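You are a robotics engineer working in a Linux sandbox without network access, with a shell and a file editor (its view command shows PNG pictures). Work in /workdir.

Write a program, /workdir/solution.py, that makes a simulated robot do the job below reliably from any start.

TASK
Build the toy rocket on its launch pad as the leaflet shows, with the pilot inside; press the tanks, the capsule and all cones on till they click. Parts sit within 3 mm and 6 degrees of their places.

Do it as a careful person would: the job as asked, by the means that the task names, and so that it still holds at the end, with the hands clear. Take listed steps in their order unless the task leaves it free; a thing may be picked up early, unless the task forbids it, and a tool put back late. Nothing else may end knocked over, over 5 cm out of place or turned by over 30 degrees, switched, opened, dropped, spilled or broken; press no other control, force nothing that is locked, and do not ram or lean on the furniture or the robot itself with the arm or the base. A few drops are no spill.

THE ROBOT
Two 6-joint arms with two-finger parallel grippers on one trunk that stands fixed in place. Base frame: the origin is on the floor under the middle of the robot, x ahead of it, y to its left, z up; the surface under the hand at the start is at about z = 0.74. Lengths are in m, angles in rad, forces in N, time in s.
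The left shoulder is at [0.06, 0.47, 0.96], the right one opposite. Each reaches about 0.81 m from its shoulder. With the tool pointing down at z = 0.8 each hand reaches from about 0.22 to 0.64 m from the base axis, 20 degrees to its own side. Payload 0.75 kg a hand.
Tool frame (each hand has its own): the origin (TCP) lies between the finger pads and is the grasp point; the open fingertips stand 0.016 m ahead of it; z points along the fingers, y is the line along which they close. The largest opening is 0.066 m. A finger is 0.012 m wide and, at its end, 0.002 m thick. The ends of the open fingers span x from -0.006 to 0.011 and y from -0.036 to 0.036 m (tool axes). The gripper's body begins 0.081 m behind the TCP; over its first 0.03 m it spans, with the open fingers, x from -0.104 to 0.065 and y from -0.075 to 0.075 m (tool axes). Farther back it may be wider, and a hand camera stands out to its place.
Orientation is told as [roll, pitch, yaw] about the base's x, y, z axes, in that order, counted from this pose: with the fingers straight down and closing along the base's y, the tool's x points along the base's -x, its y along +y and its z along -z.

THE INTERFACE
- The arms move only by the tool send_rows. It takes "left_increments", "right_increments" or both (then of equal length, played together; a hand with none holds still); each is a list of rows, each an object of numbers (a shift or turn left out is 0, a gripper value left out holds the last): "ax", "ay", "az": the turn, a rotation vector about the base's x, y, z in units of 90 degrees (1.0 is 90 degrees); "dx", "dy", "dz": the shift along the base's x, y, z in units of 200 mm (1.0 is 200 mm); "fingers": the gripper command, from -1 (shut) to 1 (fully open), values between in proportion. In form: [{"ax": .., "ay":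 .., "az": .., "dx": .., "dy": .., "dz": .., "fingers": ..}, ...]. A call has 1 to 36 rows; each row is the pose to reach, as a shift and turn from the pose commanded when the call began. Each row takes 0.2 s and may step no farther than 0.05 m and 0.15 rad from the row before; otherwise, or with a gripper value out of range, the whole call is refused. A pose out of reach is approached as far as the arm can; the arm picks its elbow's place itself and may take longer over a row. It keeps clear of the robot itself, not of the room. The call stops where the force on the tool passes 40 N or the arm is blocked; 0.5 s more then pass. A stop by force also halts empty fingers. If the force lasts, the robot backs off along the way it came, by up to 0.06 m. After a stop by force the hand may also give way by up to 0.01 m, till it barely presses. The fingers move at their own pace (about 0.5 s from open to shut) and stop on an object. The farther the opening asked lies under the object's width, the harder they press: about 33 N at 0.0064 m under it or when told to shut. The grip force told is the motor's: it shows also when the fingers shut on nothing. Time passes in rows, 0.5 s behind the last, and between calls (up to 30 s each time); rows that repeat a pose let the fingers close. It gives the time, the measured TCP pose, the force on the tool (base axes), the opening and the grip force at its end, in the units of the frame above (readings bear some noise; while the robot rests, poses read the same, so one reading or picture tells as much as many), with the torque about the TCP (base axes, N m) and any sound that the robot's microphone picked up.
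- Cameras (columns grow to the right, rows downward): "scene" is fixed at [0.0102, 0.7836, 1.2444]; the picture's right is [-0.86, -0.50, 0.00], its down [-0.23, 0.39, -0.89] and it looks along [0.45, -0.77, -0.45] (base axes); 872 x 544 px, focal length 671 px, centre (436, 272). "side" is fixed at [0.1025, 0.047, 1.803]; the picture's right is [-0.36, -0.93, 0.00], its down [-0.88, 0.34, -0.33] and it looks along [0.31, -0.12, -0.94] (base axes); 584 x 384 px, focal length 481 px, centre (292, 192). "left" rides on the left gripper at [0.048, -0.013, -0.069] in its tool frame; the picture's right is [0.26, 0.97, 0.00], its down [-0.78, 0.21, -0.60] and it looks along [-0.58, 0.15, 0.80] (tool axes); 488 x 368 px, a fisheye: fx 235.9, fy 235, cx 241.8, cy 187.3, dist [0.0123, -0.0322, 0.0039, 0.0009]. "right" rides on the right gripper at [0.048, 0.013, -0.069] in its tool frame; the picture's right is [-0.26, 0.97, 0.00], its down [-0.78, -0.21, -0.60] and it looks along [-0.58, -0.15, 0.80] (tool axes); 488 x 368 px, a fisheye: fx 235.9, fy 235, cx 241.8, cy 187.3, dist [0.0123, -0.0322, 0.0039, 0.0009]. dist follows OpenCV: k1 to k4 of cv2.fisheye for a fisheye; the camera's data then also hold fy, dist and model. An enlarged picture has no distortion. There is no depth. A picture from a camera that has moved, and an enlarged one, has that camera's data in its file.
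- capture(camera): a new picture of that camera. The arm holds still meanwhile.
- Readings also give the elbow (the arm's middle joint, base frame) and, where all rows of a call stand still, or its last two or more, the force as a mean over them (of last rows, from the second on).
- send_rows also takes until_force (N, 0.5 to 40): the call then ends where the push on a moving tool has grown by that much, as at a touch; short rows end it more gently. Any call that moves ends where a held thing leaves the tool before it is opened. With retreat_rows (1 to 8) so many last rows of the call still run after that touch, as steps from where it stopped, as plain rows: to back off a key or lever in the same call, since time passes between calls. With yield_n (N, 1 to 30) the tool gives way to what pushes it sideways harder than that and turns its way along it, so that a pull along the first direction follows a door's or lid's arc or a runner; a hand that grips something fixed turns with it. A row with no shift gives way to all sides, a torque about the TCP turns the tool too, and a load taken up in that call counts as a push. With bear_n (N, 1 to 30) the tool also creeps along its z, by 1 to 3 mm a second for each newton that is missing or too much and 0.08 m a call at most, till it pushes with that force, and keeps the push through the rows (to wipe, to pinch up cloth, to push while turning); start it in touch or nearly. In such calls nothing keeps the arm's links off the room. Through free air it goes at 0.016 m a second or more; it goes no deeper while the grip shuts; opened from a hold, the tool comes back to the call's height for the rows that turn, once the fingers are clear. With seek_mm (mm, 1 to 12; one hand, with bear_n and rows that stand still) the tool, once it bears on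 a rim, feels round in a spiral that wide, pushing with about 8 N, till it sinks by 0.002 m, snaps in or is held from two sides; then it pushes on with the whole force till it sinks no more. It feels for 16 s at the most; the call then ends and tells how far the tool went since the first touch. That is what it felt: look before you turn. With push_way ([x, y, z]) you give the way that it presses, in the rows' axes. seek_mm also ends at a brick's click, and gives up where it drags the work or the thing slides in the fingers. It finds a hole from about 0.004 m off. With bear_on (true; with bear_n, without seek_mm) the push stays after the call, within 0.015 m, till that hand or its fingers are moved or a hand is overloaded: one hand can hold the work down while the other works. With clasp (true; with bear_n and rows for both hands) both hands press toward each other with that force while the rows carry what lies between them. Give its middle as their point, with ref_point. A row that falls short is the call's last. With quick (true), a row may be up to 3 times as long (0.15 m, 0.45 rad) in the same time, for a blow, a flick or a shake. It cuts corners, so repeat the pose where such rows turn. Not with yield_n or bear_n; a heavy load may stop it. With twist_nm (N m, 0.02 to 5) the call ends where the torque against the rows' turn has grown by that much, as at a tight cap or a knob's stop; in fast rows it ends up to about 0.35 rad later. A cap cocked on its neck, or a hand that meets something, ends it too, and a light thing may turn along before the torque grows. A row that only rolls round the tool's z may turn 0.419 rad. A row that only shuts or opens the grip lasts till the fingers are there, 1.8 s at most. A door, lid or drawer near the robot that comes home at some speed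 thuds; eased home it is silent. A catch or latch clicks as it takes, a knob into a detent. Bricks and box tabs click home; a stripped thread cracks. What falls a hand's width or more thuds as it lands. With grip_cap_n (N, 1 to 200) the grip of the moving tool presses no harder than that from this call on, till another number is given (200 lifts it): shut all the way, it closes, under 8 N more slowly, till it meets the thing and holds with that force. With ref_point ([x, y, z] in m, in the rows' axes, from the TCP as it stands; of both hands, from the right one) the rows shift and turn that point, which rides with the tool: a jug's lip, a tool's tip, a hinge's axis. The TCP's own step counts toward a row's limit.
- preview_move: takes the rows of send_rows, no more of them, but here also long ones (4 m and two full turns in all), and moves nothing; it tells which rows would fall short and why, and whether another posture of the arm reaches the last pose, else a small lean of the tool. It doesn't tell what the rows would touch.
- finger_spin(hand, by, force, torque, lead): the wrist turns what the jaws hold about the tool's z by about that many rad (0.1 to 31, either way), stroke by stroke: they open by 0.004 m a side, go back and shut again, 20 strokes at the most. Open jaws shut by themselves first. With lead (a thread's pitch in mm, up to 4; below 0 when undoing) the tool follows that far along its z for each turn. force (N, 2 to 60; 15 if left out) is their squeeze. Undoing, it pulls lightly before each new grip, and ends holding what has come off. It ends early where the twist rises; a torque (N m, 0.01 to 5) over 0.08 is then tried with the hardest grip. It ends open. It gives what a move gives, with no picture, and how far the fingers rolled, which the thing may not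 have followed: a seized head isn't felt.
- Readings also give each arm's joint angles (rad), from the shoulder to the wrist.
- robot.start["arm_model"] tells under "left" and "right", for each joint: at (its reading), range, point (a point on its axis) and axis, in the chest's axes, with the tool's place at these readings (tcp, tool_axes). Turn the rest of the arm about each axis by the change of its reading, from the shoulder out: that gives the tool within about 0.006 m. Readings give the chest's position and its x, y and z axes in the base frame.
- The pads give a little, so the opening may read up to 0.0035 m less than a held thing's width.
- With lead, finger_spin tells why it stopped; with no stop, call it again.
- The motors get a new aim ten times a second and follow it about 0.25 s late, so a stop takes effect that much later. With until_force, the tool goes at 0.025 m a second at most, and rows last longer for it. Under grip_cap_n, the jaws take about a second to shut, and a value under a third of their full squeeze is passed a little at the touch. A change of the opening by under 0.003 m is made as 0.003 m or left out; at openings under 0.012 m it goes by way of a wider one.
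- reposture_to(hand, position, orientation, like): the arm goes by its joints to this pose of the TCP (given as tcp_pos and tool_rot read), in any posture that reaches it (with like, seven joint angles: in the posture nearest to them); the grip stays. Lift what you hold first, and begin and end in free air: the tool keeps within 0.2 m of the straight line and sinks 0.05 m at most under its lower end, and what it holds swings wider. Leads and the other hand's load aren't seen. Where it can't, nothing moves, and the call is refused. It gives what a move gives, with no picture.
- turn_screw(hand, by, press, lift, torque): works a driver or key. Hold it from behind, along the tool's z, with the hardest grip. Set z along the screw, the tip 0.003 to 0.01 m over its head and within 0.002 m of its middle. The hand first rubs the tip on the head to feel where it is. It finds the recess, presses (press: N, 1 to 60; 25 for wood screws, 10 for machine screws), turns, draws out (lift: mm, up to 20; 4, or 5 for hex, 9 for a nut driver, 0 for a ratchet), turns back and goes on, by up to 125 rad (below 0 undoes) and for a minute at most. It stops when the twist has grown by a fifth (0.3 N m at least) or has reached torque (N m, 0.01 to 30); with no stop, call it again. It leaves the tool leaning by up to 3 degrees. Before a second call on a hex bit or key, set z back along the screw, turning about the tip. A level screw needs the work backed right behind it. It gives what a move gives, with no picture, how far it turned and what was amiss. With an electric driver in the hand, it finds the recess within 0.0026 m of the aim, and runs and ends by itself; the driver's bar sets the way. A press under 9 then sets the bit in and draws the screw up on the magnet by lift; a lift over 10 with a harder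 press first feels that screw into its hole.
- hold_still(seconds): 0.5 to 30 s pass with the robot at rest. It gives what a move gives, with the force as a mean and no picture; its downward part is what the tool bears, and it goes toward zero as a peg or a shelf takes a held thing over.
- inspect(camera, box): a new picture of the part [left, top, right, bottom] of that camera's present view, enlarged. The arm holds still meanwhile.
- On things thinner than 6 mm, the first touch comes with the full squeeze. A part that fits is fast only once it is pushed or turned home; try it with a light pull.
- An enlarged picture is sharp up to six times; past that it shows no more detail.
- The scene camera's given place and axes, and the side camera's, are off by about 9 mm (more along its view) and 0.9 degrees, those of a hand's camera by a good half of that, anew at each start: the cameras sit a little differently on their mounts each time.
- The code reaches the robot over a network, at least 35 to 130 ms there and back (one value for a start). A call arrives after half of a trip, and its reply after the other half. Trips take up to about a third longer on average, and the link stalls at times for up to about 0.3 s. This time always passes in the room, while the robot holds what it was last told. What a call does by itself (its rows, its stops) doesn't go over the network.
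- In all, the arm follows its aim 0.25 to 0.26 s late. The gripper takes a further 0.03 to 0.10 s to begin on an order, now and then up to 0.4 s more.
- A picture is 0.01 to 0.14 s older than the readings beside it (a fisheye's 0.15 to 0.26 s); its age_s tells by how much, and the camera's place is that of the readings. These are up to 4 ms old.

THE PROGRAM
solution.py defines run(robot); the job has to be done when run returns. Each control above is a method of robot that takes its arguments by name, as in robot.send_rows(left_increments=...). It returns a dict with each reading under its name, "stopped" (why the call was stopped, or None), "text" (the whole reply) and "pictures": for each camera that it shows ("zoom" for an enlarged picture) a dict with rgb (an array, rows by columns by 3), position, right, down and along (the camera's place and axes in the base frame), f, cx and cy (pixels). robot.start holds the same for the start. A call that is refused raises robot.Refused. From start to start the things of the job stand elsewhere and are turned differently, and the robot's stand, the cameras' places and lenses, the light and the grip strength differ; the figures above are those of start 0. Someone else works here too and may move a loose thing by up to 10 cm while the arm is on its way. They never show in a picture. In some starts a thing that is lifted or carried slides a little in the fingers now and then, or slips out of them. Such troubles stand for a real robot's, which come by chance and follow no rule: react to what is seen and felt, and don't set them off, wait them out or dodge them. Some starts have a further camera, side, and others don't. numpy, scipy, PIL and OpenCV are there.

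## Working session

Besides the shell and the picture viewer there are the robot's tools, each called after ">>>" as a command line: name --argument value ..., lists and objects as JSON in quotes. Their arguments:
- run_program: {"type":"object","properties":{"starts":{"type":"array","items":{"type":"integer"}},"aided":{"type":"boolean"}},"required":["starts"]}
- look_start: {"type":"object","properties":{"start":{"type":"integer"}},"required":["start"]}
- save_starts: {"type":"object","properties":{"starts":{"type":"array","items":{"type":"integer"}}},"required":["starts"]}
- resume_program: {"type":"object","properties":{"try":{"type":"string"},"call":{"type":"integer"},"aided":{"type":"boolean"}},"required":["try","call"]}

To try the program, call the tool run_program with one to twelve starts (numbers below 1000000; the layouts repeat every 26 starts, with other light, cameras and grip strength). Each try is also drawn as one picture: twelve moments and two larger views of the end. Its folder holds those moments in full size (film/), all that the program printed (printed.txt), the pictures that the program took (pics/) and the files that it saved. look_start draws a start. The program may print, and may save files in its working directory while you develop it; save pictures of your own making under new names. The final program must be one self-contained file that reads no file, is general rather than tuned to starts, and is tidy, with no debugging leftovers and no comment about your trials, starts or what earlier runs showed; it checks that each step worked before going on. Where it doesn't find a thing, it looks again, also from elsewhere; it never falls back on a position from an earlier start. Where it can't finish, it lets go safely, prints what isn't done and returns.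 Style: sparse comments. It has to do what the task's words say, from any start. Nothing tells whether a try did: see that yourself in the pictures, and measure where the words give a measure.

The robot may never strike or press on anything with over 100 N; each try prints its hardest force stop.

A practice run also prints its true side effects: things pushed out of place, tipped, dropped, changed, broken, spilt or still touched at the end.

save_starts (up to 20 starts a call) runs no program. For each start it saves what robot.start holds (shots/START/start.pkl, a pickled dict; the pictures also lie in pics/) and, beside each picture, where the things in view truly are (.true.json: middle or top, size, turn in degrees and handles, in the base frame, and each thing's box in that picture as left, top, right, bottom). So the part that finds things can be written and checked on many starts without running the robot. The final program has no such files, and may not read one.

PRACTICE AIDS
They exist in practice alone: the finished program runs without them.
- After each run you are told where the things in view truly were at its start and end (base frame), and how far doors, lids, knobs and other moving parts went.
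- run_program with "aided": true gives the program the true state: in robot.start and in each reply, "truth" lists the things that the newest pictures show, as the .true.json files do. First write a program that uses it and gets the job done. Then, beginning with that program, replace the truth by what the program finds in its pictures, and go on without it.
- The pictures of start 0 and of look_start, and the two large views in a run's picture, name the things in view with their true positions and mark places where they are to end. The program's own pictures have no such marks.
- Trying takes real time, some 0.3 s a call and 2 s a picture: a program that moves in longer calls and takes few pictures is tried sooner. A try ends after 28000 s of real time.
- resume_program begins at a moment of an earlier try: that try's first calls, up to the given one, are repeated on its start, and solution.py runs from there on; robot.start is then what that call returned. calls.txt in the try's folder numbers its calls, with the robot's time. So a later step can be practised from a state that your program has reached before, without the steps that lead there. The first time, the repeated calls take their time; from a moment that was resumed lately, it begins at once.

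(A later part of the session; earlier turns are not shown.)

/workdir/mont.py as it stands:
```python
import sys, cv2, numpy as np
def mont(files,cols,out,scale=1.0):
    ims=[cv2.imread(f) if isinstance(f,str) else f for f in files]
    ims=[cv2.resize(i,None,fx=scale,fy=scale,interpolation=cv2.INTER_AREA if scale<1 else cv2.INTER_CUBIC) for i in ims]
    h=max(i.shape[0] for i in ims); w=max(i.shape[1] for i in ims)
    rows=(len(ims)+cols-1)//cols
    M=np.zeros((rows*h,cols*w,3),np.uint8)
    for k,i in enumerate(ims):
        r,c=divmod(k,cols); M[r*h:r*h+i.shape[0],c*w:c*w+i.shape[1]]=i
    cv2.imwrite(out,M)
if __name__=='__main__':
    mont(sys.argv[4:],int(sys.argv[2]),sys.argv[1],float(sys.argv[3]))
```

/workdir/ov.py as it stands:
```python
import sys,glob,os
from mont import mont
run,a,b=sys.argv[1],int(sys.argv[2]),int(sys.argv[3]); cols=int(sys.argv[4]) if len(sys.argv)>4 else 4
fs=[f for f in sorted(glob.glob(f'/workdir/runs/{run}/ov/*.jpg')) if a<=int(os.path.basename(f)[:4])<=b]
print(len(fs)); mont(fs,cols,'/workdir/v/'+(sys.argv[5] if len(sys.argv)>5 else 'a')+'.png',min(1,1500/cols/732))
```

>>> run_program --starts '[0,2,4,5,7,24,3,9,10,12]'

```text
start 0: the program ran to its end; ended at 1052 s after 605 calls; force stops 0; side effects: rocket fin1 is still touched; picture: runs/027_start0/film.png
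truly, at the start (base frame, m): launch pad middle [0.454, -0.064, 0.768], turned -80.0 degrees; engine bell middle [0.379, 0.411, 0.754], turned 82.0 degrees; tail section middle [0.361, 0.303, 0.773], turned -5.0 degrees; rocket fin middle [0.37, -0.288, 0.777], turned -78.0 degrees; rocket fin middle [0.395, -0.405, 0.777], turned -78.0 degrees; rocket fin middle [0.421, -0.277, 0.777], turned -78.0 degrees; rocket fin middle [0.446, -0.394, 0.777], turned -78.0 degrees; side booster middle [0.538, -0.212, 0.805], turned -78.0 degrees; side booster middle [0.58, -0.408, 0.805], turned -78.0 degrees; booster yoke middle [0.518, -0.319, 0.763], turned -78.0 degrees; toy pilot middle [0.526, 0.288, 0.762], turned -69.0 degrees; fuel tank middle [0.368, 0.177, 0.774], turned -90.0 degrees; booster cone middle [0.473, -0.226, 0.761], turned -78.0 degrees; booster cone middle [0.309, -0.259, 0.758], turned -41.0 degrees; oxygen tank middle [0.577, 0.384, 0.767], turned -15.0 degrees; adapter cone middle [0.452, 0.265, 0.761], turned -90.0 degrees
truly, at the end (base frame, m): launch pad middle [0.353, -0.009, 0.768], turned 147.0 degrees; engine bell middle [0.352, -0.008, 0.766], turned 110.0 degrees; tail section middle [0.353, -0.009, 0.803], turned -121.0 degrees; rocket fin middle [0.344, 0.028, 0.788], turned 104.0 degrees; rocket fin middle [0.364, -0.047, 0.842], turned -78.0 degrees; rocket fin middle [0.39, 0.0, 0.788], turned 14.0 degrees; rocket fin middle [0.316, -0.019, 0.788], turned -166.0 degrees; side booster middle [0.542, -0.212, 0.805], turned -78.0 degrees; side booster middle [0.584, -0.407, 0.805], turned -78.0 degrees; booster yoke middle [0.522, -0.318, 0.763], turned -78.0 degrees; toy pilot middle [0.526, 0.288, 0.762], turned -69.0 degrees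; fuel tank middle [0.368, 0.177, 0.774], turned -90.0 degrees; booster cone middle [0.477, -0.226, 0.761], turned -78.0 degrees; booster cone middle [0.311, -0.259, 0.758], turned -42.0 degrees; oxygen tank middle [0.577, 0.384, 0.767], turned -16.0 degrees; adapter cone middle [0.452, 0.265, 0.761], turned -90.0 degrees
5 built; 6 troubles; h_job.py", line 391, in put_on
    raise Trouble(f"the {kind.name} does not go in")
vis.Trouble: the fin does not go in

start 2: the program ran to its end; ended at 993 s after 568 calls; force stops 0; side effects: none; picture: runs/027_start2/film.png
truly, at the start (base frame, m): launch pad middle [0.54, -0.008, 0.768], turned -70.0 degrees; engine bell middle [0.437, 0.408, 0.754], turned 126.0 degrees; tail section middle [0.468, 0.265, 0.773], turned -90.0 degrees; rocket fin middle [0.454, -0.244, 0.777], turned -88.0 degrees; rocket fin middle [0.459, -0.364, 0.777], turned -88.0 degrees; rocket fin middle [0.506, -0.242, 0.777], turned -88.0 degrees; rocket fin middle [0.511, -0.362, 0.777], turned -88.0 degrees; side booster middle [0.633, -0.198, 0.805], turned -88.0 degrees; side booster middle [0.641, -0.398, 0.805], turned -88.0 degrees; booster yoke middle [0.595, -0.299, 0.763], turned -88.0 degrees; toy pilot middle [0.634, 0.309, 0.762], turned -90.0 degrees; fuel tank middle [0.468, 0.177, 0.774], turned -90.0 degrees; booster cone middle [0.409, -0.424, 0.758], turned -64.0 degrees; booster cone middle [0.547, -0.444, 0.759], turned 85.0 degrees; oxygen tank middle [0.539, 0.395, 0.767], turned 77.0 degrees; adapter cone middle [0.576, 0.292, 0.761], turned -52.0 degrees
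truly, at the end (base frame, m): launch pad middle [0.429, -0.021, 0.768], turned 142.0 degrees; engine bell middle [0.429, -0.022, 0.766], turned 153.0 degrees; tail section middle [0.429, -0.021, 0.803], turned 142.0 degrees; rocket fin middle [0.467, -0.016, 0.788], turned 7.0 degrees; rocket fin middle [0.434, -0.059, 0.788], turned -83.0 degrees; rocket fin middle [0.425, 0.017, 0.788], turned 97.0 degrees; rocket fin middle [0.391, -0.026, 0.788], turned -173.0 degrees; side booster middle [0.396, 0.004, 0.815], turned -107.0 degrees; side booster middle [0.461, -0.047, 0.815], turned -49.0 degrees; booster yoke middle [0.429, -0.022, 0.863], turned -38.0 degrees; toy pilot middle [0.43, -0.021, 0.948], turned -55.0 degrees; fuel tank middle [0.429, -0.021, 0.848], turned -156.0 degrees; booster cone middle [0.396, 0.004, 0.881], turned 151.0 degrees; booster cone middle [0.461, -0.047, 0.881], turned 149.0 degrees; oxygen tank middle [0.429, -0.021, 0.887], turned -20.0 degrees; adapter cone middle [0.429, -0.021, 0.913], turned -133.0 degrees
17 built; 0 troubles; ALL DONE

start 4: the program ran to its end; ended at 937 s after 530 calls; force stops 0; side effects: none; picture: runs/027_start4/film.png
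truly, at the start (base frame, m): launch pad middle [0.478, 0.012, 0.768], turned -79.0 degrees; engine bell middle [0.367, 0.378, 0.756], turned -96.0 degrees; tail section middle [0.359, 0.29, 0.773], turned -96.0 degrees; rocket fin middle [0.363, -0.244, 0.777], turned -88.0 degrees; rocket fin middle [0.368, -0.364, 0.777], turned -88.0 degrees; rocket fin middle [0.415, -0.242, 0.777], turned -88.0 degrees; rocket fin middle [0.42, -0.362, 0.777], turned -88.0 degrees; side booster middle [0.541, -0.198, 0.805], turned -88.0 degrees; side booster middle [0.549, -0.398, 0.805], turned -88.0 degrees; booster yoke middle [0.503, -0.3, 0.763], turned -88.0 degrees; toy pilot middle [0.542, 0.259, 0.762], turned -174.0 degrees; fuel tank middle [0.35, 0.202, 0.774], turned -96.0 degrees; booster cone middle [0.314, -0.318, 0.758], turned 13.0 degrees; booster cone middle [0.437, -0.436, 0.761], turned 74.0 degrees; oxygen tank middle [0.486, 0.363, 0.767], turned 161.0 degrees; adapter cone middle [0.442, 0.282, 0.761], turned -96.0 degrees
truly, at the end (base frame, m): launch pad middle [0.377, -0.015, 0.768], turned 148.0 degrees; engine bell middle [0.377, -0.015, 0.766], turned 114.0 degrees; tail section middle [0.377, -0.016, 0.803], turned 148.0 degrees; rocket fin middle [0.368, 0.022, 0.788], turned 103.0 degrees; rocket fin middle [0.385, -0.053, 0.788], turned -77.0 degrees; rocket fin middle [0.414, -0.007, 0.788], turned 13.0 degrees; rocket fin middle [0.339, -0.024, 0.788], turned -167.0 degrees; side booster middle [0.412, -0.037, 0.815], turned -10.0 degrees; side booster middle [0.342, 0.006, 0.815], turned -46.0 degrees; booster yoke middle [0.377, -0.015, 0.863], turned -32.0 degrees; toy pilot middle [0.377, -0.016, 0.948], turned 174.0 degrees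; fuel tank middle [0.377, -0.016, 0.848], turned -66.0 degrees; booster cone middle [0.342, 0.006, 0.881], turned -68.0 degrees; booster cone middle [0.412, -0.037, 0.881], turned 102.0 degrees; oxygen tank middle [0.377, -0.016, 0.887], turned 174.0 degrees; adapter cone middle [0.377, -0.016, 0.913], turned -83.0 degrees
17 built; 0 troubles; ALL DONE

start 5: the program ran to its end; ended at 1001 s after 572 calls; force stops 0; side effects: none; picture: runs/027_start5/film.png
truly, at the start (base frame, m): launch pad middle [0.619, 0.086, 0.768], turned -101.0 degrees; engine bell middle [0.632, 0.504, 0.755], turned 160.0 degrees; tail section middle [0.468, 0.365, 0.773], turned -90.0 degrees; rocket fin middle [0.465, -0.144, 0.777], turned -90.0 degrees; rocket fin middle [0.465, -0.264, 0.777], turned -90.0 degrees; rocket fin middle [0.517, -0.145, 0.777], turned -90.0 degrees; rocket fin middle [0.517, -0.265, 0.777], turned -90.0 degrees; side booster middle [0.646, -0.107, 0.805], turned -90.0 degrees; side booster middle [0.645, -0.307, 0.805], turned -90.0 degrees; booster yoke middle [0.603, -0.206, 0.763], turned -90.0 degrees; toy pilot middle [0.631, 0.374, 0.762], turned -16.0 degrees; fuel tank middle [0.468, 0.277, 0.774], turned -90.0 degrees; booster cone middle [0.429, -0.362, 0.755], turned 36.0 degrees; booster cone middle [0.533, -0.35, 0.759], turned -86.0 degrees; oxygen tank middle [0.461, 0.509, 0.766], turned 122.0 degrees; adapter cone middle [0.552, 0.365, 0.761], turned -90.0 degrees
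truly, at the end (base frame, m): launch pad middle [0.432, 0.039, 0.768], turned 147.0 degrees; engine bell middle [0.432, 0.038, 0.766], turned -97.0 degrees; tail section middle [0.432, 0.039, 0.803], turned 147.0 degrees; rocket fin middle [0.469, 0.047, 0.788], turned 12.0 degrees; rocket fin middle [0.44, 0.002, 0.788], turned -78.0 degrees; rocket fin middle [0.424, 0.076, 0.788], turned 102.0 degrees; rocket fin middle [0.395, 0.031, 0.788], turned -168.0 degrees; side booster middle [0.398, 0.061, 0.815], turned -91.0 degrees; side booster middle [0.467, 0.017, 0.815], turned -62.0 degrees; booster yoke middle [0.432, 0.039, 0.863], turned -33.0 degrees; toy pilot middle [0.432, 0.04, 0.948], turned -49.0 degrees; fuel tank middle [0.432, 0.039, 0.848], turned -152.0 degrees; booster cone middle [0.398, 0.061, 0.881], turned 170.0 degrees; booster cone middle [0.467, 0.017, 0.881], turned 72.0 degrees; oxygen tank middle [0.432, 0.039, 0.887], turned 105.0 degrees; adapter cone middle [0.432, 0.039, 0.913], turned -107.0 degrees
17 built; 0 troubles; ALL DONE

start 7: the program ran to its end; ended at 958 s after 558 calls; force stops 0; side effects: none; picture: runs/027_start7/film.png
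truly, at the start (base frame, m): launch pad middle [0.526, 0.017, 0.768], turned -96.0 degrees; engine bell middle [0.407, 0.362, 0.754], turned -48.0 degrees; tail section middle [0.473, 0.259, 0.773], turned -86.0 degrees; rocket fin middle [0.478, -0.201, 0.777], turned -108.0 degrees; rocket fin middle [0.44, -0.315, 0.777], turned -108.0 degrees; rocket fin middle [0.527, -0.217, 0.777], turned -108.0 degrees; rocket fin middle [0.49, -0.331, 0.777], turned -108.0 degrees; side booster middle [0.661, -0.22, 0.805], turned -108.0 degrees; side booster middle [0.599, -0.41, 0.805], turned -108.0 degrees; booster yoke middle [0.59, -0.302, 0.763], turned -108.0 degrees; toy pilot middle [0.62, 0.173, 0.762], turned 136.0 degrees; fuel tank middle [0.479, 0.171, 0.774], turned -86.0 degrees; booster cone middle [0.598, -0.199, 0.761], turned -108.0 degrees; booster cone middle [0.498, -0.403, 0.761], turned 144.0 degrees; oxygen tank middle [0.597, 0.347, 0.767], turned 12.0 degrees; adapter cone middle [0.557, 0.265, 0.761], turned -86.0 degrees
truly, at the end (base frame, m): launch pad middle [0.417, -0.032, 0.768], turned 143.0 degrees; engine bell middle [0.417, -0.032, 0.766], turned -142.0 degrees; tail section middle [0.417, -0.032, 0.803], turned 144.0 degrees; rocket fin middle [0.455, -0.027, 0.788], turned 8.0 degrees; rocket fin middle [0.423, -0.07, 0.788], turned -81.0 degrees; rocket fin middle [0.412, 0.006, 0.788], turned 99.0 degrees; rocket fin middle [0.379, -0.038, 0.788], turned -171.0 degrees; side booster middle [0.384, -0.008, 0.815], turned -114.0 degrees; side booster middle [0.45, -0.056, 0.815], turned -97.0 degrees; booster yoke middle [0.417, -0.032, 0.863], turned -36.0 degrees; toy pilot middle [0.418, -0.031, 0.948], turned 61.0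 degrees; fuel tank middle [0.417, -0.032, 0.848], turned -61.0 degrees; booster cone middle [0.45, -0.056, 0.881], turned -113.0 degrees; booster cone middle [0.384, -0.008, 0.881], turned -73.0 degrees; oxygen tank middle [0.417, -0.032, 0.887], turned 6.0 degrees; adapter cone middle [0.417, -0.032, 0.913], turned -77.0 degrees
17 built; 0 troubles; ALL DONE

start 24: the program ran to its end; ended at 964 s after 559 calls; force stops 0; side effects: none; picture: runs/027_start24/film.png
truly, at the start (base frame, m): launch pad middle [0.61, -0.05, 0.768], turned -112.0 degrees; engine bell middle [0.454, 0.409, 0.756], turned -152.0 degrees; tail section middle [0.47, 0.276, 0.773], turned -94.0 degrees; rocket fin middle [0.476, -0.242, 0.777], turned -91.0 degrees; rocket fin middle [0.473, -0.362, 0.777], turned -91.0 degrees; rocket fin middle [0.528, -0.243, 0.777], turned -91.0 degrees; rocket fin middle [0.525, -0.363, 0.777], turned -91.0 degrees; side booster middle [0.656, -0.207, 0.805], turned -91.0 degrees; side booster middle [0.652, -0.407, 0.805], turned -91.0 degrees; booster yoke middle [0.612, -0.306, 0.763], turned -91.0 degrees; toy pilot middle [0.61, 0.17, 0.762], turned -137.0 degrees; fuel tank middle [0.464, 0.189, 0.774], turned -94.0 degrees; booster cone middle [0.424, -0.214, 0.758], turned 163.0 degrees; booster cone middle [0.449, -0.46, 0.755], turned 104.0 degrees; oxygen tank middle [0.56, 0.358, 0.767], turned -94.0 degrees; adapter cone middle [0.554, 0.271, 0.761], turned -94.0 degrees
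truly, at the end (base frame, m): launch pad middle [0.422, -0.034, 0.768], turned 143.0 degrees; engine bell middle [0.422, -0.034, 0.766], turned -81.0 degrees; tail section middle [0.422, -0.034, 0.803], turned 143.0 degrees; rocket fin middle [0.416, 0.004, 0.788], turned 98.0 degrees; rocket fin middle [0.427, -0.071, 0.788], turned -82.0 degrees; rocket fin middle [0.46, -0.028, 0.788], turned 8.0 degrees; rocket fin middle [0.384, -0.039, 0.788], turned -172.0 degrees; side booster middle [0.389, -0.009, 0.815], turned -97.0 degrees; side booster middle [0.454, -0.058, 0.815], turned 7.0 degrees; booster yoke middle [0.422, -0.033, 0.863], turned -37.0 degrees; toy pilot middle [0.422, -0.033, 0.948], turned -127.0 degrees; fuel tank middle [0.422, -0.034, 0.848], turned -160.0 degrees; booster cone middle [0.454, -0.058, 0.881], turned 49.0 degrees; booster cone middle [0.389, -0.009, 0.881], turned 126.0 degrees; oxygen tank middle [0.422, -0.034, 0.887], turned -85.0 degrees; adapter cone middle [0.422, -0.034, 0.913], turned -174.0 degrees
17 built; 0 troubles; ALL DONE

start 3: the program ran to its end; ended at 946 s after 556 calls; force stops 0; side effects: none; picture: runs/027_start3/film.png
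truly, at the start (base frame, m): launch pad middle [0.394, -0.096, 0.768], turned -73.0 degrees; engine bell middle [0.27, 0.284, 0.755], turned 154.0 degrees; tail section middle [0.322, 0.217, 0.773], turned -90.0 degrees; rocket fin middle [0.334, -0.291, 0.777], turned -107.0 degrees; rocket fin middle [0.298, -0.406, 0.777], turned -107.0 degrees; rocket fin middle [0.383, -0.307, 0.777], turned -107.0 degrees; rocket fin middle [0.347, -0.421, 0.777], turned -107.0 degrees; side booster middle [0.517, -0.308, 0.805], turned -107.0 degrees; side booster middle [0.457, -0.499, 0.805], turned -107.0 degrees; booster yoke middle [0.447, -0.391, 0.763], turned -107.0 degrees; toy pilot middle [0.464, 0.122, 0.762], turned 157.0 degrees; fuel tank middle [0.322, 0.129, 0.774], turned -90.0 degrees; booster cone middle [0.454, -0.289, 0.761], turned -107.0 degrees; booster cone middle [0.368, -0.49, 0.761], turned 138.0 degrees; oxygen tank middle [0.511, 0.342, 0.767], turned -12.0 degrees; adapter cone middle [0.436, 0.274, 0.761], turned -16.0 degrees
truly, at the end (base frame, m): launch pad middle [0.38, -0.024, 0.768], turned 149.0 degrees; engine bell middle [0.38, -0.025, 0.766], turned 70.0 degrees; tail section middle [0.38, -0.025, 0.803], turned 149.0 degrees; rocket fin middle [0.389, -0.062, 0.788], turned -76.0 degrees; rocket fin middle [0.343, -0.034, 0.788], turned -166.0 degrees; rocket fin middle [0.417, -0.016, 0.788], turned 14.0 degrees; rocket fin middle [0.371, 0.012, 0.788], turned 104.0 degrees; side booster middle [0.344, -0.003, 0.815], turned -3.0 degrees; side booster middle [0.415, -0.046, 0.815], turned -4.0 degrees; booster yoke middle [0.379, -0.024, 0.863], turned 149.0 degrees; toy pilot middle [0.38, -0.025, 0.948], turned 97.0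 degrees; fuel tank middle [0.38, -0.025, 0.848], turned -150.0 degrees; booster cone middle [0.415, -0.046, 0.881], turned -169.0 degrees; booster cone middle [0.344, -0.003, 0.881], turned 157.0 degrees; oxygen tank middle [0.38, -0.025, 0.887], turned -89.0 degrees; adapter cone middle [0.38, -0.025, 0.913], turned 13.0 degrees
17 built; 0 troubles; ALL DONE

start 9: the program ran to its end; ended at 963 s after 534 calls; force stops 0; side effects: rocket fin1 is still touched; picture: runs/027_start9/film.png
truly, at the start (base frame, m): launch pad middle [0.545, -0.036, 0.768], turned -103.0 degrees; engine bell middle [0.61, 0.412, 0.754], turned 67.0 degrees; tail section middle [0.434, 0.235, 0.773], turned -78.0 degrees; rocket fin middle [0.432, -0.256, 0.777], turned -85.0 degrees; rocket fin middle [0.442, -0.376, 0.777], turned -85.0 degrees; rocket fin middle [0.484, -0.252, 0.777], turned -85.0 degrees; rocket fin middle [0.494, -0.372, 0.777], turned -85.0 degrees; side booster middle [0.609, -0.203, 0.805], turned -85.0 degrees; side booster middle [0.625, -0.403, 0.805], turned -85.0 degrees; booster yoke middle [0.575, -0.307, 0.763], turned -85.0 degrees; toy pilot middle [0.615, 0.307, 0.762], turned -84.0 degrees; fuel tank middle [0.452, 0.149, 0.774], turned -78.0 degrees; booster cone middle [0.543, -0.209, 0.761], turned -85.0 degrees; booster cone middle [0.548, -0.393, 0.761], turned 162.0 degrees; oxygen tank middle [0.363, 0.301, 0.766], turned -80.0 degrees; adapter cone middle [0.516, 0.253, 0.761], turned -78.0 degrees
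truly, at the end (base frame, m): launch pad middle [0.383, -0.015, 0.768], turned 151.0 degrees; engine bell middle [0.382, -0.014, 0.766], turned 148.0 degrees; tail section middle [0.383, -0.015, 0.803], turned 151.0 degrees; rocket fin middle [0.42, -0.005, 0.788], turned 16.0 degrees; rocket fin middle [0.394, -0.056, 0.838], turned -66.0 degrees; rocket fin middle [0.372, 0.021, 0.788], turned 106.0 degrees; rocket fin middle [0.346, -0.026, 0.788], turned -164.0 degrees; side booster middle [0.612, -0.203, 0.805], turned -85.0 degrees; side booster middle [0.63, -0.402, 0.805], turned -85.0 degrees; booster yoke middle [0.579, -0.306, 0.763], turned -85.0 degrees; toy pilot middle [0.615, 0.307, 0.762], turned -84.0 degrees; fuel tank middle [0.452, 0.149, 0.774], turned -78.0 degrees; booster cone middle [0.546, -0.209, 0.761], turned -85.0 degrees; booster cone middle [0.553, -0.393, 0.761], turned 163.0 degrees; oxygen tank middle [0.364, 0.301, 0.766], turned -80.0 degrees; adapter cone middle [0.516, 0.253, 0.761], turned -78.0 degrees
5 built; 6 troubles; h_job.py", line 391, in put_on
    raise Trouble(f"the {kind.name} does not go in")
vis.Trouble: the fin does not go in

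start 10: the program ran to its end; ended at 1023 s after 597 calls; force stops 0; side effects: none; picture: runs/027_start10/film.png
truly, at the start (base frame, m): launch pad middle [0.578, -0.041, 0.768], turned -75.0 degrees; engine bell middle [0.431, 0.338, 0.756], turned 84.0 degrees; tail section middle [0.468, 0.265, 0.773], turned -90.0 degrees; rocket fin middle [0.475, -0.253, 0.777], turned -100.0 degrees; rocket fin middle [0.453, -0.371, 0.777], turned -100.0 degrees; rocket fin middle [0.526, -0.262, 0.777], turned -100.0 degrees; rocket fin middle [0.504, -0.38, 0.777], turned -100.0 degrees; side booster middle [0.659, -0.247, 0.805], turned -100.0 degrees; side booster middle [0.623, -0.444, 0.805], turned -100.0 degrees; booster yoke middle [0.599, -0.338, 0.763], turned -100.0 degrees; toy pilot middle [0.634, 0.309, 0.762], turned -90.0 degrees; fuel tank middle [0.468, 0.177, 0.774], turned -90.0 degrees; booster cone middle [0.414, -0.277, 0.758], turned -61.0 degrees; booster cone middle [0.453, -0.459, 0.758], turned -122.0 degrees; oxygen tank middle [0.67, 0.381, 0.767], turned -76.0 degrees; adapter cone middle [0.552, 0.265, 0.761], turned -90.0 degrees
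truly, at the end (base frame, m): launch pad middle [0.427, -0.035, 0.768], turned 137.0 degrees; engine bell middle [0.426, -0.035, 0.766], turned -114.0 degrees; tail section middle [0.427, -0.036, 0.803], turned 137.0 degrees; rocket fin middle [0.426, 0.003, 0.788], turned 92.0 degrees; rocket fin middle [0.389, -0.037, 0.788], turned -178.0 degrees; rocket fin middle [0.465, -0.035, 0.788], turned 2.0 degrees; rocket fin middle [0.428, -0.074, 0.788], turned -88.0 degrees; side booster middle [0.397, -0.007, 0.815], turned -67.0 degrees; side booster middle [0.457, -0.063, 0.815], turned -8.0 degrees; booster yoke middle [0.427, -0.035, 0.863], turned -43.0 degrees; toy pilot middle [0.428, -0.035, 0.948], turned -171.0 degrees; fuel tank middle [0.427, -0.036, 0.848], turned -164.0 degrees; booster cone middle [0.397, -0.007, 0.881], turned -105.0 degrees; booster cone middle [0.457, -0.063, 0.881], turned 59.0 degrees; oxygen tank middle [0.427, -0.036, 0.887], turned -134.0 degrees; adapter cone middle [0.427, -0.036, 0.913], turned -59.0 degrees
17 built; 1 troubles; ALL DONE

start 12: the program ran to its end; ended at 1113 s after 651 calls; force stops 0; side effects: none; picture: runs/027_start12/film.png
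truly, at the start (base frame, m): launch pad middle [0.581, -0.002, 0.768], turned -69.0 degrees; engine bell middle [0.468, 0.403, 0.756], turned -90.0 degrees; tail section middle [0.468, 0.315, 0.773], turned -90.0 degrees; rocket fin middle [0.478, -0.192, 0.777], turned -91.0 degrees; rocket fin middle [0.476, -0.312, 0.777], turned -91.0 degrees; rocket fin middle [0.53, -0.193, 0.777], turned -91.0 degrees; rocket fin middle [0.528, -0.313, 0.777], turned -91.0 degrees; side booster middle [0.659, -0.156, 0.805], turned -91.0 degrees; side booster middle [0.655, -0.356, 0.805], turned -91.0 degrees; booster yoke middle [0.615, -0.256, 0.763], turned -91.0 degrees; toy pilot middle [0.578, 0.225, 0.762], turned 71.0 degrees; fuel tank middle [0.468, 0.227, 0.774], turned -90.0 degrees; booster cone middle [0.438, -0.408, 0.755], turned 80.0 degrees; booster cone middle [0.426, -0.333, 0.759], turned 167.0 degrees; oxygen tank middle [0.658, 0.448, 0.767], turned -81.0 degrees; adapter cone middle [0.552, 0.315, 0.761], turned -90.0 degrees
truly, at the end (base frame, m): launch pad middle [0.426, -0.01, 0.768], turned 146.0 degrees; engine bell middle [0.426, -0.01, 0.766], turned 106.0 degrees; tail section middle [0.426, -0.01, 0.803], turned 146.0 degrees; rocket fin middle [0.419, 0.027, 0.788], turned 101.0 degrees; rocket fin middle [0.434, -0.048, 0.788], turned -79.0 degrees; rocket fin middle [0.464, -0.003, 0.788], turned 11.0 degrees; rocket fin middle [0.389, -0.017, 0.788], turned -169.0 degrees; side booster middle [0.392, 0.013, 0.815], turned -113.0 degrees; side booster middle [0.46, -0.033, 0.815], turned -19.0 degrees; booster yoke middle [0.426, -0.01, 0.863], turned -34.0 degrees; toy pilot middle [0.427, -0.009, 0.948], turned 15.0 degrees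; fuel tank middle [0.426, -0.01, 0.848], turned -64.0 degrees; booster cone middle [0.46, -0.033, 0.881], turned 1.0 degrees; booster cone middle [0.392, 0.013, 0.881], turned -3.0 degrees; oxygen tank middle [0.426, -0.01, 0.887], turned -144.0 degrees; adapter cone middle [0.426, -0.01, 0.913], turned -79.0 degrees
17 built; 1 troubles; ALL DONE
```

```bash
cd /workdir && for s in 0 9; do echo "--- $s"; awk '/^== fin/{n++} n>=2' runs/027_start$s/log.txt | cut -c1-130 | head -90; done; for s in 10 12; do awk '/^==/{last=$2" "$4} /^Trouble/{print last": "$0} /stopped|heard: [^s]/' runs/027_start$s/log.txt; done
```

```text
--- 0
== fin call 165 cpu 51 wall 472 mem 256
     move 7.0 [0. 0. 0.] -178
     sight pad 0.64 [-1.4 -0.7  0.5  0.1 -0.4  0.3]
     sight pad 0.60 [ 0.2  0.5 -0.1 -0.1 -0.1 -0.3]
     sight pad 0.62 [-0.8  1.2  0.6  0.1  0.   4.2]
     move 0.0 [ 0.015 -0.005 -0.   ] -6
     sight pad 0.57 [-0.7  1.1 -0.7 -0.6 -0.1  0.4]
     sight pad 0.56 [ 0.1  0.4  0.3 -0.   0.1 -0. ]
     sight pad 0.55 [-0.4 -0.1 -0.4 -0.5 -0.   1.6]
     move 0.0 [ 0.015 -0.006 -0.   ] -4
     sight pad 0.57 [ 0.2 -0.2 -0.2 -0.   0.  -0. ]
     sight pad 0.55 [ 0.1  0.1 -0.1 -0.1 -0.   0. ]
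     sight pad 0.54 [ 0.2 -0.2  0.1 -0.   0.1  0. ]
     sight pad 0.56 [-0.2  1.4 -0.  -0.5 -0.   0.7]
     move 0.0 [ 0.015 -0.005 -0.   ] -3
     sight pad 0.54 [ 0.5  0.1 -0.1 -0.1 -0.1 -0. ]
     sight pad 0.59 [ 0.2  0.2  0.2 -0.1 -0.   0. ]
     sight pad 0.56 [ 0.4 -0.2  0.3 -0.7 -0.3  0.2]
     sight fin 0.70 [ 1.3  0.4  3.4 -0.2 -0.1 -0.1]
     sight fin 0.60 [-0.2  0.6  0.  -0.2  0.2  0.2]
       0.69 0.61 [-0.7  0.7 91.6  0.5  1.2  0. ] [-0.5  0.7  3.4]
       0.65 0.62 [ 0.6 -0.5 56.6 -0.2 -0.  -0.1] [0.1 0.8 2.1]
       0.61 0.62 [ 0.1  0.8 45.1  0.1  0.1 -0.3] [0.  1.3 2.2]
       0.63 0.62 [ 0.3 -1.9 44.5  0.1 -0.  -0.2] [-0.2  0.9  2.4]
       0.62 0.62 [-1.8 -0.8 45.3 -0.2  0.1  0.2] [-0.1  0.7  2.8]
       0.63 0.59 [ 1.8  1.6 44.1 -0.  -0.3 -0. ] [-0.3  1.9  2.2]
       0.64 0.61 [-0.8  1.  44.8  0.1  0.1 -0.1] [0.  0.  2.7]
       0.61 0.62 [-0.4  0.2 45.5  0.   0.1 -0.2] [0.5 1.4 3. ]
     enter
       0.59 0.58 [-0.3 -0.2 34.9  0.1  0.3  0.4] [-0.8  1.9  5. ]
     down
       0.58 0.48 [ 0.5  0.3 22.9 -0.4 -0.6  0.2] [0.2 1.  3.1]
     check [-0.4  0.6 -0.1  0.3 -0.6  0.9] 0.58 0.43
== fin call 242 cpu 66 wall 663 mem 256
     sight fin 0.58 [ 0.8  4.5 -3.3 -0.3  1.8  3.1]
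     sight fin 0.61 [-1.4 -0.7  0.6  0.1  0.2  0.9]
     sight fin 0.47 [-0.4  1.7  0.2 -0.3  0.4  0.7]
     sight fin 0.48 [-0.4 -0.2  1.6  0.3  0.1 -0.1]
       0.63 0.65 [ 1.5 -0.1 95.4 -0.3 -0.2 -0.6] [0.5 1.1 2.7]
       0.58 0.62 [ 0.6 -1.2 54.8 -0.2 -0.1  0.4] [-0.4  1.4  2.3]
       0.58 0.61 [ 0.7 -0.2 45.7  0.   0.2  0. ] [1.3 0.  2.7]
       0.61 0.61 [-0.3 -0.7 45.6 -0.  -0.2 -0. ] [0.6 1.9 2. ]
     enter
       0.58 0.62 [ 0.6  0.1 32.8 -0.4  0.7 -0. ] [-0.2  1.   2.2]
     down
       0.56 0.61 [-0.2  0.6 31.4  0.3  1.   0.1] [-1.4 -3.9 13.9]
     wiggle
       0.58 0.62 [ 1.1  0.5 30.2 -0.   0.8  0.2] [ 1.4 -1.  11.9]
     wiggle
       0.59 0.62 [ 1.7  0.3 30.2 -0.2  0.9 -0.1] [ 2.9  2.9 11.9]
       0.57 0.55 [-0.9  1.3 54.2 -0.2 -0.7 -0.1] [0.4 0.3 3.7]
       0.62 0.54 [ 0.4 -1.  44.4  0.  -0.1 -0.2] [-0.2  0.7  1.7]
       0.58 0.54 [ 1.2  1.5 46.   0.  -0.1 -0.2] [0.8 0.6 3.2]
       0.58 0.55 [-0.7  0.  43.2  0.   0.3  0.3] [0.  0.  2.4]
     enter
       0.59 0.55 [ 0.2  0.2 35.8  0.2  0.6  0. ] [1.1 2.  4.9]
     down
       0.57 0.56 [ 0.3  0.7 30.6  0.6  1.  -0. ] [-0.7 -4.9 13.4]
     wiggle
       0.57 0.58 [ 1.   0.5 30.7  0.4  1.4  0.1] [ 0.5 -1.4  9.4]
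     wiggle
       0.58 0.60 [ 1.   0.5 30.7  0.4  1.7 -0. ] [ 2.5  1.6 11.3]
       0.57 0.59 [-2.3 -0.  57.9 -0.1 -1.3  0. ] [0.8 1.  2.9]
       0.59 0.58 [ 0.3 -0.2 45.5  0.  -0.2 -0.1] [0.8 0.8 2.3]
     enter
       0.56 0.55 [-0.4  0.9 32.7  0.2  0.7 -0. ] [-0.4  1.4  3.1]
     down
       0.57 0.55 [-0.4  1.  31.   0.2  0.9 -0.1] [-3.2 -4.6 15. ]
     wiggle
       0.57 0.60 [ 1.1  0.7 31.1  0.5  1.7 -0.2] [-0.6 -2.  10.8]
     wiggle
       0.57 0.62 [ 2.2  0.1 30.5  0.   0.8 -0.1] [-1.2 -1.5  9.3]
Trouble: the fin does not go in.
       0.61 0.63 [-2.3  0.4 91.3 -0.1 -1.1 -0.2] [0.  2.1 3. ]
       0.57 0.60 [ 1.  -0.5 55.3 -0.   0.2  0.3] [0.7 1.7 3. ]
       0.56 0.60 [-0.8 -0.2 45.8 -0.2  0.3  0. ] [-1.   0.2  3. ]
       0.56 0.59 [ 0.9  0.9 44.5  0.  -0.3  0.1] [0.  1.  2.2]
       0.58 0.61 [-0.8 -0.8 45.8  0.1  0.4 -0.2] [0.7 2.4 3. ]
       0.61 0.61 [ 1.1 -1.2 45.1  0.   0.1 -0.1] [-0.5  0.9  2.8]
       0.56 0.58 [ 0.1  1.7 44.3 -0.  -0.1  0. ] [-0.3  0.9  4.3]
       0.59 0.61 [-0.2 -0.6 43.9 -0.  -0.  -0.1] [0.4 1.5 2.7]
     enter
       0.59 0.63 [ 1.1 -0.2 34.  -0.3  0.8 -0.1] [-0.5  0.4  3. ]
     down
       0.57 0.61 [ 0.7  0.5 31.4  0.9  1.4 -0.2] [-1.5 -2.8 13.4]
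     wiggle
       0.59 0.62 [ 2.1  0.4 30.1  0.3  0.6 -0. ] [-2.6 -3.5 10.3]
     wiggle
       0.59 0.62 [ 2.4  0.2 29.9  0.1  0.5 -0.2] [4.2 2.5 9.6]
       0.56 0.63 [-0.1  0.3 58.   0.1 -0.8 -0.2] [1.1 0.6 2. ]
--- 9
== fin call 155 cpu 51 wall 437 mem 258
     move 8.5 [0. 0. 0.] -179
     sight pad 0.67 [ 0.9 -1.5  0.4  0.2  0.4  0.1]
     sight pad 0.66 [-0.1 -0.2  0.2 -0.2 -0.1  0. ]
     sight pad 0.61 [-0.1 -2.8  0.5 -0.2  0.3 18.5]
     move 1.0 [-0.002 -0.006 -0.   ] -109
     sight pad 0.57 [ 0.4  2.   0.3  0.1 -0.2  0.1]
     sight pad 0.51 [-0.1 -0.5 -0.1 -0.   0.1  0.2]
     sight pad 0.65 [ 0.8 -0.6  0.6 -0.4  0.4 17.8]
     move 0.0 [-0.002 -0.008 -0.   ] -19
     sight pad 0.55 [-0.4  3.5 -0.8  0.2 -0.4  0.3]
     sight pad 0.58 [-0.1 -0.2 -0.2  0.  -0.  -0. ]
     sight pad 0.55 [ 2.5  2.6 -0.7 -0.2 -0.1 10. ]
     move 0.0 [-0.    -0.005 -0.   ] -11
     sight pad 0.54 [ 0.  -0.1 -0.2 -0.1 -0.  -0. ]
     sight pad 0.58 [ 0.1  0.1  0.  -0.  -0.   0. ]
     sight pad 0.54 [-0.3  0.9 -0.  -0.2 -0.1  5. ]
     sight fin 0.65 [-0.9  2.1  2.6 -0.6  0.7 -0.4]
     sight fin 0.55 [ 0.1  0.9 -1.4 -0.5  0.1  0.3]
       0.62 0.61 [-0.2  0.2 91.5  0.5  2.2  0.1] [0.4 1.2 2.7]
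       0.58 0.63 [ 0.   0.2 55.6  0.   0.1  0.2] [0.9 1.1 3.8]
       0.59 0.61 [-0.   0.1 45.5 -0.   0.1  0.1] [1.5 1.5 2.6]
     enter
       0.58 0.59 [-0.  -0.2 34.2 -0.2 -0.6  0.3] [-0.3  0.9  3.7]
     down
       0.60 0.59 [-1.1 -0.5 34.6 -0.4  0.8  0. ] [ 0.9 -0.4  3.8]
     wiggle
       0.59 0.59 [ 0.4  1.4 23.7  0.9 -0.2 -0.8] [2.1 3.1 1.5]
     check [-0.1  0.6  2.9 -0.3 -0.3  1. ] 0.62 0.51
== fin call 223 cpu 63 wall 643 mem 258
     sight fin 0.67 [ 0.7  2.   2.9 -0.7  0.5 -0.5]
     sight fin 0.57 [-0.1  0.8 -1.6 -0.4  0.1  0.4]
     sight fin 0.56 [ 0.1  0.  -0.1 -0.1  0.   0. ]
       0.48 0.62 [-8.   5.  93.1  3.9  1.1 -5.5] [0.7 2.1 2.4]
       0.42 0.68 [ 1.9 -1.2 55.2 -0.5  0.3  1.1] [-0.7  0.6  2.6]
       0.41 0.65 [-0.1  1.2 51.5  0.7  0.2 -0.6] [ 1.1 -0.1  9.9]
       0.42 0.67 [ 0.   0.7 52.2  0.4  0.5 -0.1] [-1.6 -2.5 12.3]
     enter
       0.42 0.64 [-1.   2.8 51.   0.1  0.7 -0.9] [-1.1 -3.1 17.9]
     wiggle
       0.43 0.63 [ 0.9  1.9 50.  -0.7 -0.2 -0.6] [-3.8 -3.1  9.2]
     wiggle
       0.44 0.63 [ 2.   1.4 48.6 -1.  -0.4 -0.7] [-0.1  0.9 11.4]
       0.44 0.68 [ 1.8 -1.2 52.1  0.1  0.5  0.3] [0.7 0.7 5.1]
       0.42 0.60 [-2.2  1.4 51.2  1.2  0.1 -0.4] [-0.3 -0.7 12. ]
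       0.42 0.63 [ 0.   1.5 50.  -0.2  1.  -0.5] [-0.9 -2.6 15.3]
       0.45 0.62 [ 5.4 -0.5 32.5 -0.9 -0.3  0.1] [1.4 1.1 3.2]
       0.47 0.65 [ 3.8  0.9 36.1 -0.1  2.3 -0.1] [ 1.1 -0.9  3.9]
       0.44 0.66 [-6.7 -3.3 47.6 -0.2 -0.3  0.6] [ 0.9 -0.2  6.5]
       0.45 0.66 [-2.9 -0.8 48.2  0.4  0.2  0.1] [0.6 1.4 9.2]
       0.47 0.65 [-0.8 -0.2 47.4  0.5 -0.3 -0.1] [ 2.9  2.7 10.1]
     enter
       0.45 0.65 [-1.2  1.  47.2  0.5 -0.2 -0.5] [ 0.1 -1.9 14.1]
     wiggle
       0.45 0.62 [ 0.   0.6 46.  -0.3 -1.5 -0.3] [ 2.2  1.6 11.5]
     wiggle
       0.46 0.61 [ 0.5  0.6 45.6 -0.5 -1.8 -0.5] [ 3.3  2.5 13.9]
       0.45 0.66 [ 1.6  0.  50.4  0.   0.9  0.4] [0.1 1.3 3. ]
       0.44 0.65 [ 0.9 -1.5 48.   0.6 -0.1 -0.3] [ 0.3 -0.3  8.6]
       0.46 0.65 [ 0.7  0.4 47.3 -0.1  0.2 -0.3] [ 1.2  0.5 11.5]
       0.43 0.65 [-1.5 -1.3 47.8 -0.2  0.2 -0.2] [ 2.3  0.5 13.8]
       0.46 0.64 [-1.4  1.  47.2  0.4 -0.   0.4] [-0.8 -1.2 14.2]
       0.51 0.62 [ 3.3  1.  33.1 -0.4  7.1 -1. ] [2.2 1.4 2.2]
       0.49 0.63 [-1.3 -1.9 45.5 -0.2 -1.6  0.3] [-4.4 -5.3  9.8]
       0.53 0.61 [-1.2  0.2 46.2  0.5  0.2 -0.2] [-5.6 -5.2  8.6]
     enter
       0.53 0.60 [-3.7  2.5 42.5  0.7  3.3 -0.1] [ 0.5  0.4 17.1]
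     wiggle
       0.57 0.58 [-3.   2.5 42.3 -0.2  2.5 -0.8] [ 3.3  1.6 15.1]
     wiggle
       0.63 0.57 [-3.   2.5 44.  -0.1  6.3 -0.8] [ 0.4  1.  11.9]
Trouble: the fin does not go in.
       0.53 0.63 [ 3.5 -0.5 85.3 -0.5  0.1  0.8] [1.  0.4 3.2]
       0.52 0.58 [-1.  -0.6 51.4  0.  -0.2  0.1] [0.9 0.7 2.4]
       0.57 0.57 [-0.   0.3 43.1  0.2 -0.6 -0.2] [-0.2  1.6  2.7]
     enter
       0.58 0.58 [ 0.   0.6 43.7  0.3  0.1 -0. ] [ 3.6  5.3 11.6]
     wiggle
       0.57 0.50 [ 0.4  1.1 43.3  0.2 -1.9 -0.5] [ 4.   4.8 13.5]
     wiggle
       0.62 0.50 [ 0.1  1.1 42.7  0.3 -2.4 -0.2] [-1.9 -2.1 11.5]
       0.61 0.63 [ 2.9  0.2 55.6 -0.   1.8 -0.2] [-1.7 -1.   2.7]
       0.55 0.58 [-1.3  0.3 44.6 -0.1 -0.2  0.2] [0.3 1.2 2.4]
       0.64 0.58 [ 0.6  0.4 45.7  0.3 -0.2 -0.3] [0.8 0.8 2.4]
     enter
       0.64 0.58 [ 0.7  2.2 43.1  1.  -0.  -0.6] [ 2.2  4.4 15.1]
     wiggle
       0.65 0.51 [ 1.9  2.5 43.   0.5 -1.5 -0.7] [-3.6 -4.2  9. ]
     wiggle
       0.62 0.54 [ 3.4  2.2 41.8  0.5 -3.8 -0.4] [-0.8 -1.4 10. ]
explored 35: Trouble: the pad is not where it was.
fin 242: Trouble: the fin does not go in.
```

```bash
cd /workdir && python ov.py 027_start0 243 275 4 a; python ov.py 027_start9 223 250 4 b; cat src/c_models.py
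```

```text
14
13


# ---------------------------------------------------------------- the kit and the gripper

def stud(r, z0, z1, colour, bevel=1.5):
    return [(r, z0, colour), (r, z1 - bevel, colour), (r - bevel, z1, colour), (0, z1, colour)]


def square(half, z):
    return [(x * half, y * half, z) for x in (-1, 1) for y in (-1, 1)]


def arc(r, a0, a1, n, x=0.0):
    return [(x + r * np.cos(a), r * np.sin(a)) for a in np.linspace(a0, a1, n)]


def ogive(r, top, tip):
    curve = [(tip + (r - tip) * (1 - 0.48 * s - 0.52 * s ** 3.1), 10 + (top - 10) * s, RED)
             for s in np.linspace(0, 1, 8)]
    return Shape(Lathe([(0, 0, RED), (r, 0, RED), *curve, (0, top, RED)]))


def slotted_drum():
    a = np.arcsin(2.35 / 26)
    slot = [(21.4, -2.35), (21.4, -4.7), (16.5, -4.7), (16.5, 4.7), (21.4, 4.7), (21.4, 2.35)]
    quarter = np.array(slot + arc(26, a, np.pi / 2 - a, 9))
    return np.vstack([quarter @ rot([0, 0, (k + 0.5) * np.pi / 2])[:2, :2].T for k in range(4)])


def yoke_outline():
    half = arc(13, -np.pi / 2, np.pi / 2, 11, 41) + arc(26, np.pi / 6, 5 * np.pi / 6, 14)
    holes = [arc(r, 0, 2 * np.pi, n, x)[:-1] for r, n, x in ((11.5, 21, 0), (6.6, 15, -41), (6.6, 15, 41))]
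    return [half + [(-x, -y) for x, y in half], *holes]


def slab(outline, half, colour):
    return Hull([(x, y, z) for x, z in outline for y in (-half, half)], colour)


SHAPES = {
    "pad": Shape(Hull([(x, y, z) for x, y in arc(80, np.pi / 6, 11 * np.pi / 6, 6) for z in (6, 16)], YELLOW),
                 Lathe([(11, 16, GREY), (11, 36, GREY), (0, 36, GREY)]),
                 Hull(square(8, 36) + square(8, 54) + square(6.5, 57), GREY),
                 *[Lathe(stud(5, 16, 30, GREY), (x, 0)) for x in (-41, 41)]),
    "bell": Shape(Lathe([(12.5, 0, BLACK), (22, 0, BLACK), (17, 11, BLACK), (17, 20, BLACK), (12.5, 20, BLACK),
                         (12.5, 0, BLACK)])),
    "tail": Shape(Plate([slotted_drum()], 0, 44, WHITE), Lathe(stud(11, 44, 54, WHITE))),
    "fin": Shape(Hull([(x, y, z) for x in (0, 4) for y in (-4.4, 4.4) for z in (24.5, 62)]
                      + [(x, y, 22) for x in (1.2, 2.8) for y in (-2.4, 2.4)], RED),
                 slab([(3.5, 27), (3.5, 62), (10, 62), (10, 27)], 2, RED),
                 slab([(9.99, 62), (43, 24), (43, 0), (33, 0), (9.99, 27)], 2, RED)),
    "fuel": Shape(Lathe([(0, 0, ORANGE), (26, 0, ORANGE), (26, 40, ORANGE), *stud(11, 40, 56, ORANGE)])),
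    "booster": Shape(Lathe([(0, 0, WHITE), (13, 0, WHITE), (13, 10, BLACK), (13, 16, WHITE), (13, 84, RED),
                            (13, 96, WHITE), (13, 104, WHITE), *stud(6, 104, 119, WHITE)])),
    "yoke": Shape(Plate(yoke_outline(), 0, 6, BLACK)),
    "cone": ogive(13, 30.1, 1.5),
    "oxygen": Shape(Lathe([(0, 0, WHITE), (26, 0, WHITE), (26, 12, BLUE), (26, 20, WHITE), (26, 32, WHITE),
                           *stud(11, 32, 42, WHITE)])),
    "adapter": Shape(Lathe([(0, 0, BLACK), (26, 0, BLACK), (26, 11, BLACK), (19, 20, BLACK),
                            *stud(11, 20, 30, BLACK)])),
    "capsule": Shape(Lathe([(0, 0, BLUE), (19, 0, BLUE), (19, 14.8, WHITE), (19, 20.8, BLUE), (19, 26, BLUE),
                            (11, 26, BLUE), (11, 33.3, BLUE), (10.3, 34, BLUE), (9, 34, BLUE), (9, 13, BLUE),
                            (0, 13, BLUE)])),
    "pilot": Shape(Lathe([(0, 0, GREEN), (7.8, 0, GREEN), (7.8, 16.4, GREEN), (5.2, 19.5, GREEN), (7.75, 22.1, GREEN),
                          (7.75, 23.5, WOOD), (7.75, 27.7, GREEN), (7.75, 28.8, GREEN), (4.2, 32, GREEN), (0, 32, GREEN)])),
    "nose": ogive(19, 42.3, 1.8),
}


def fingers(width):
    """The two fingers in the tool's frame at this opening."""
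    solids = []
    for side in (-1, 1):
        def solid(outline):
            return Hull([(x, side * (width / MM / 2 + y), z) for x, z in outline
                         for y in (-0.33 + 0.094 * (16 - z), min(0.18 + 0.428 * (16 - z), 25))], FINGER)

        solids += [solid([(-2, 16), (8.8, 16), (20.6, -42), (23.5, -56), (-26.2, -56), (-21.5, -42)]),
                   solid([(20, -40), (27, -45), (27, -51), (8, -58)]),
                   solid([(-12.6, -56.5), (23.8, -56.5), (23.8, -81), (-12.6, -81)])]
    return Shape(*solids)
```

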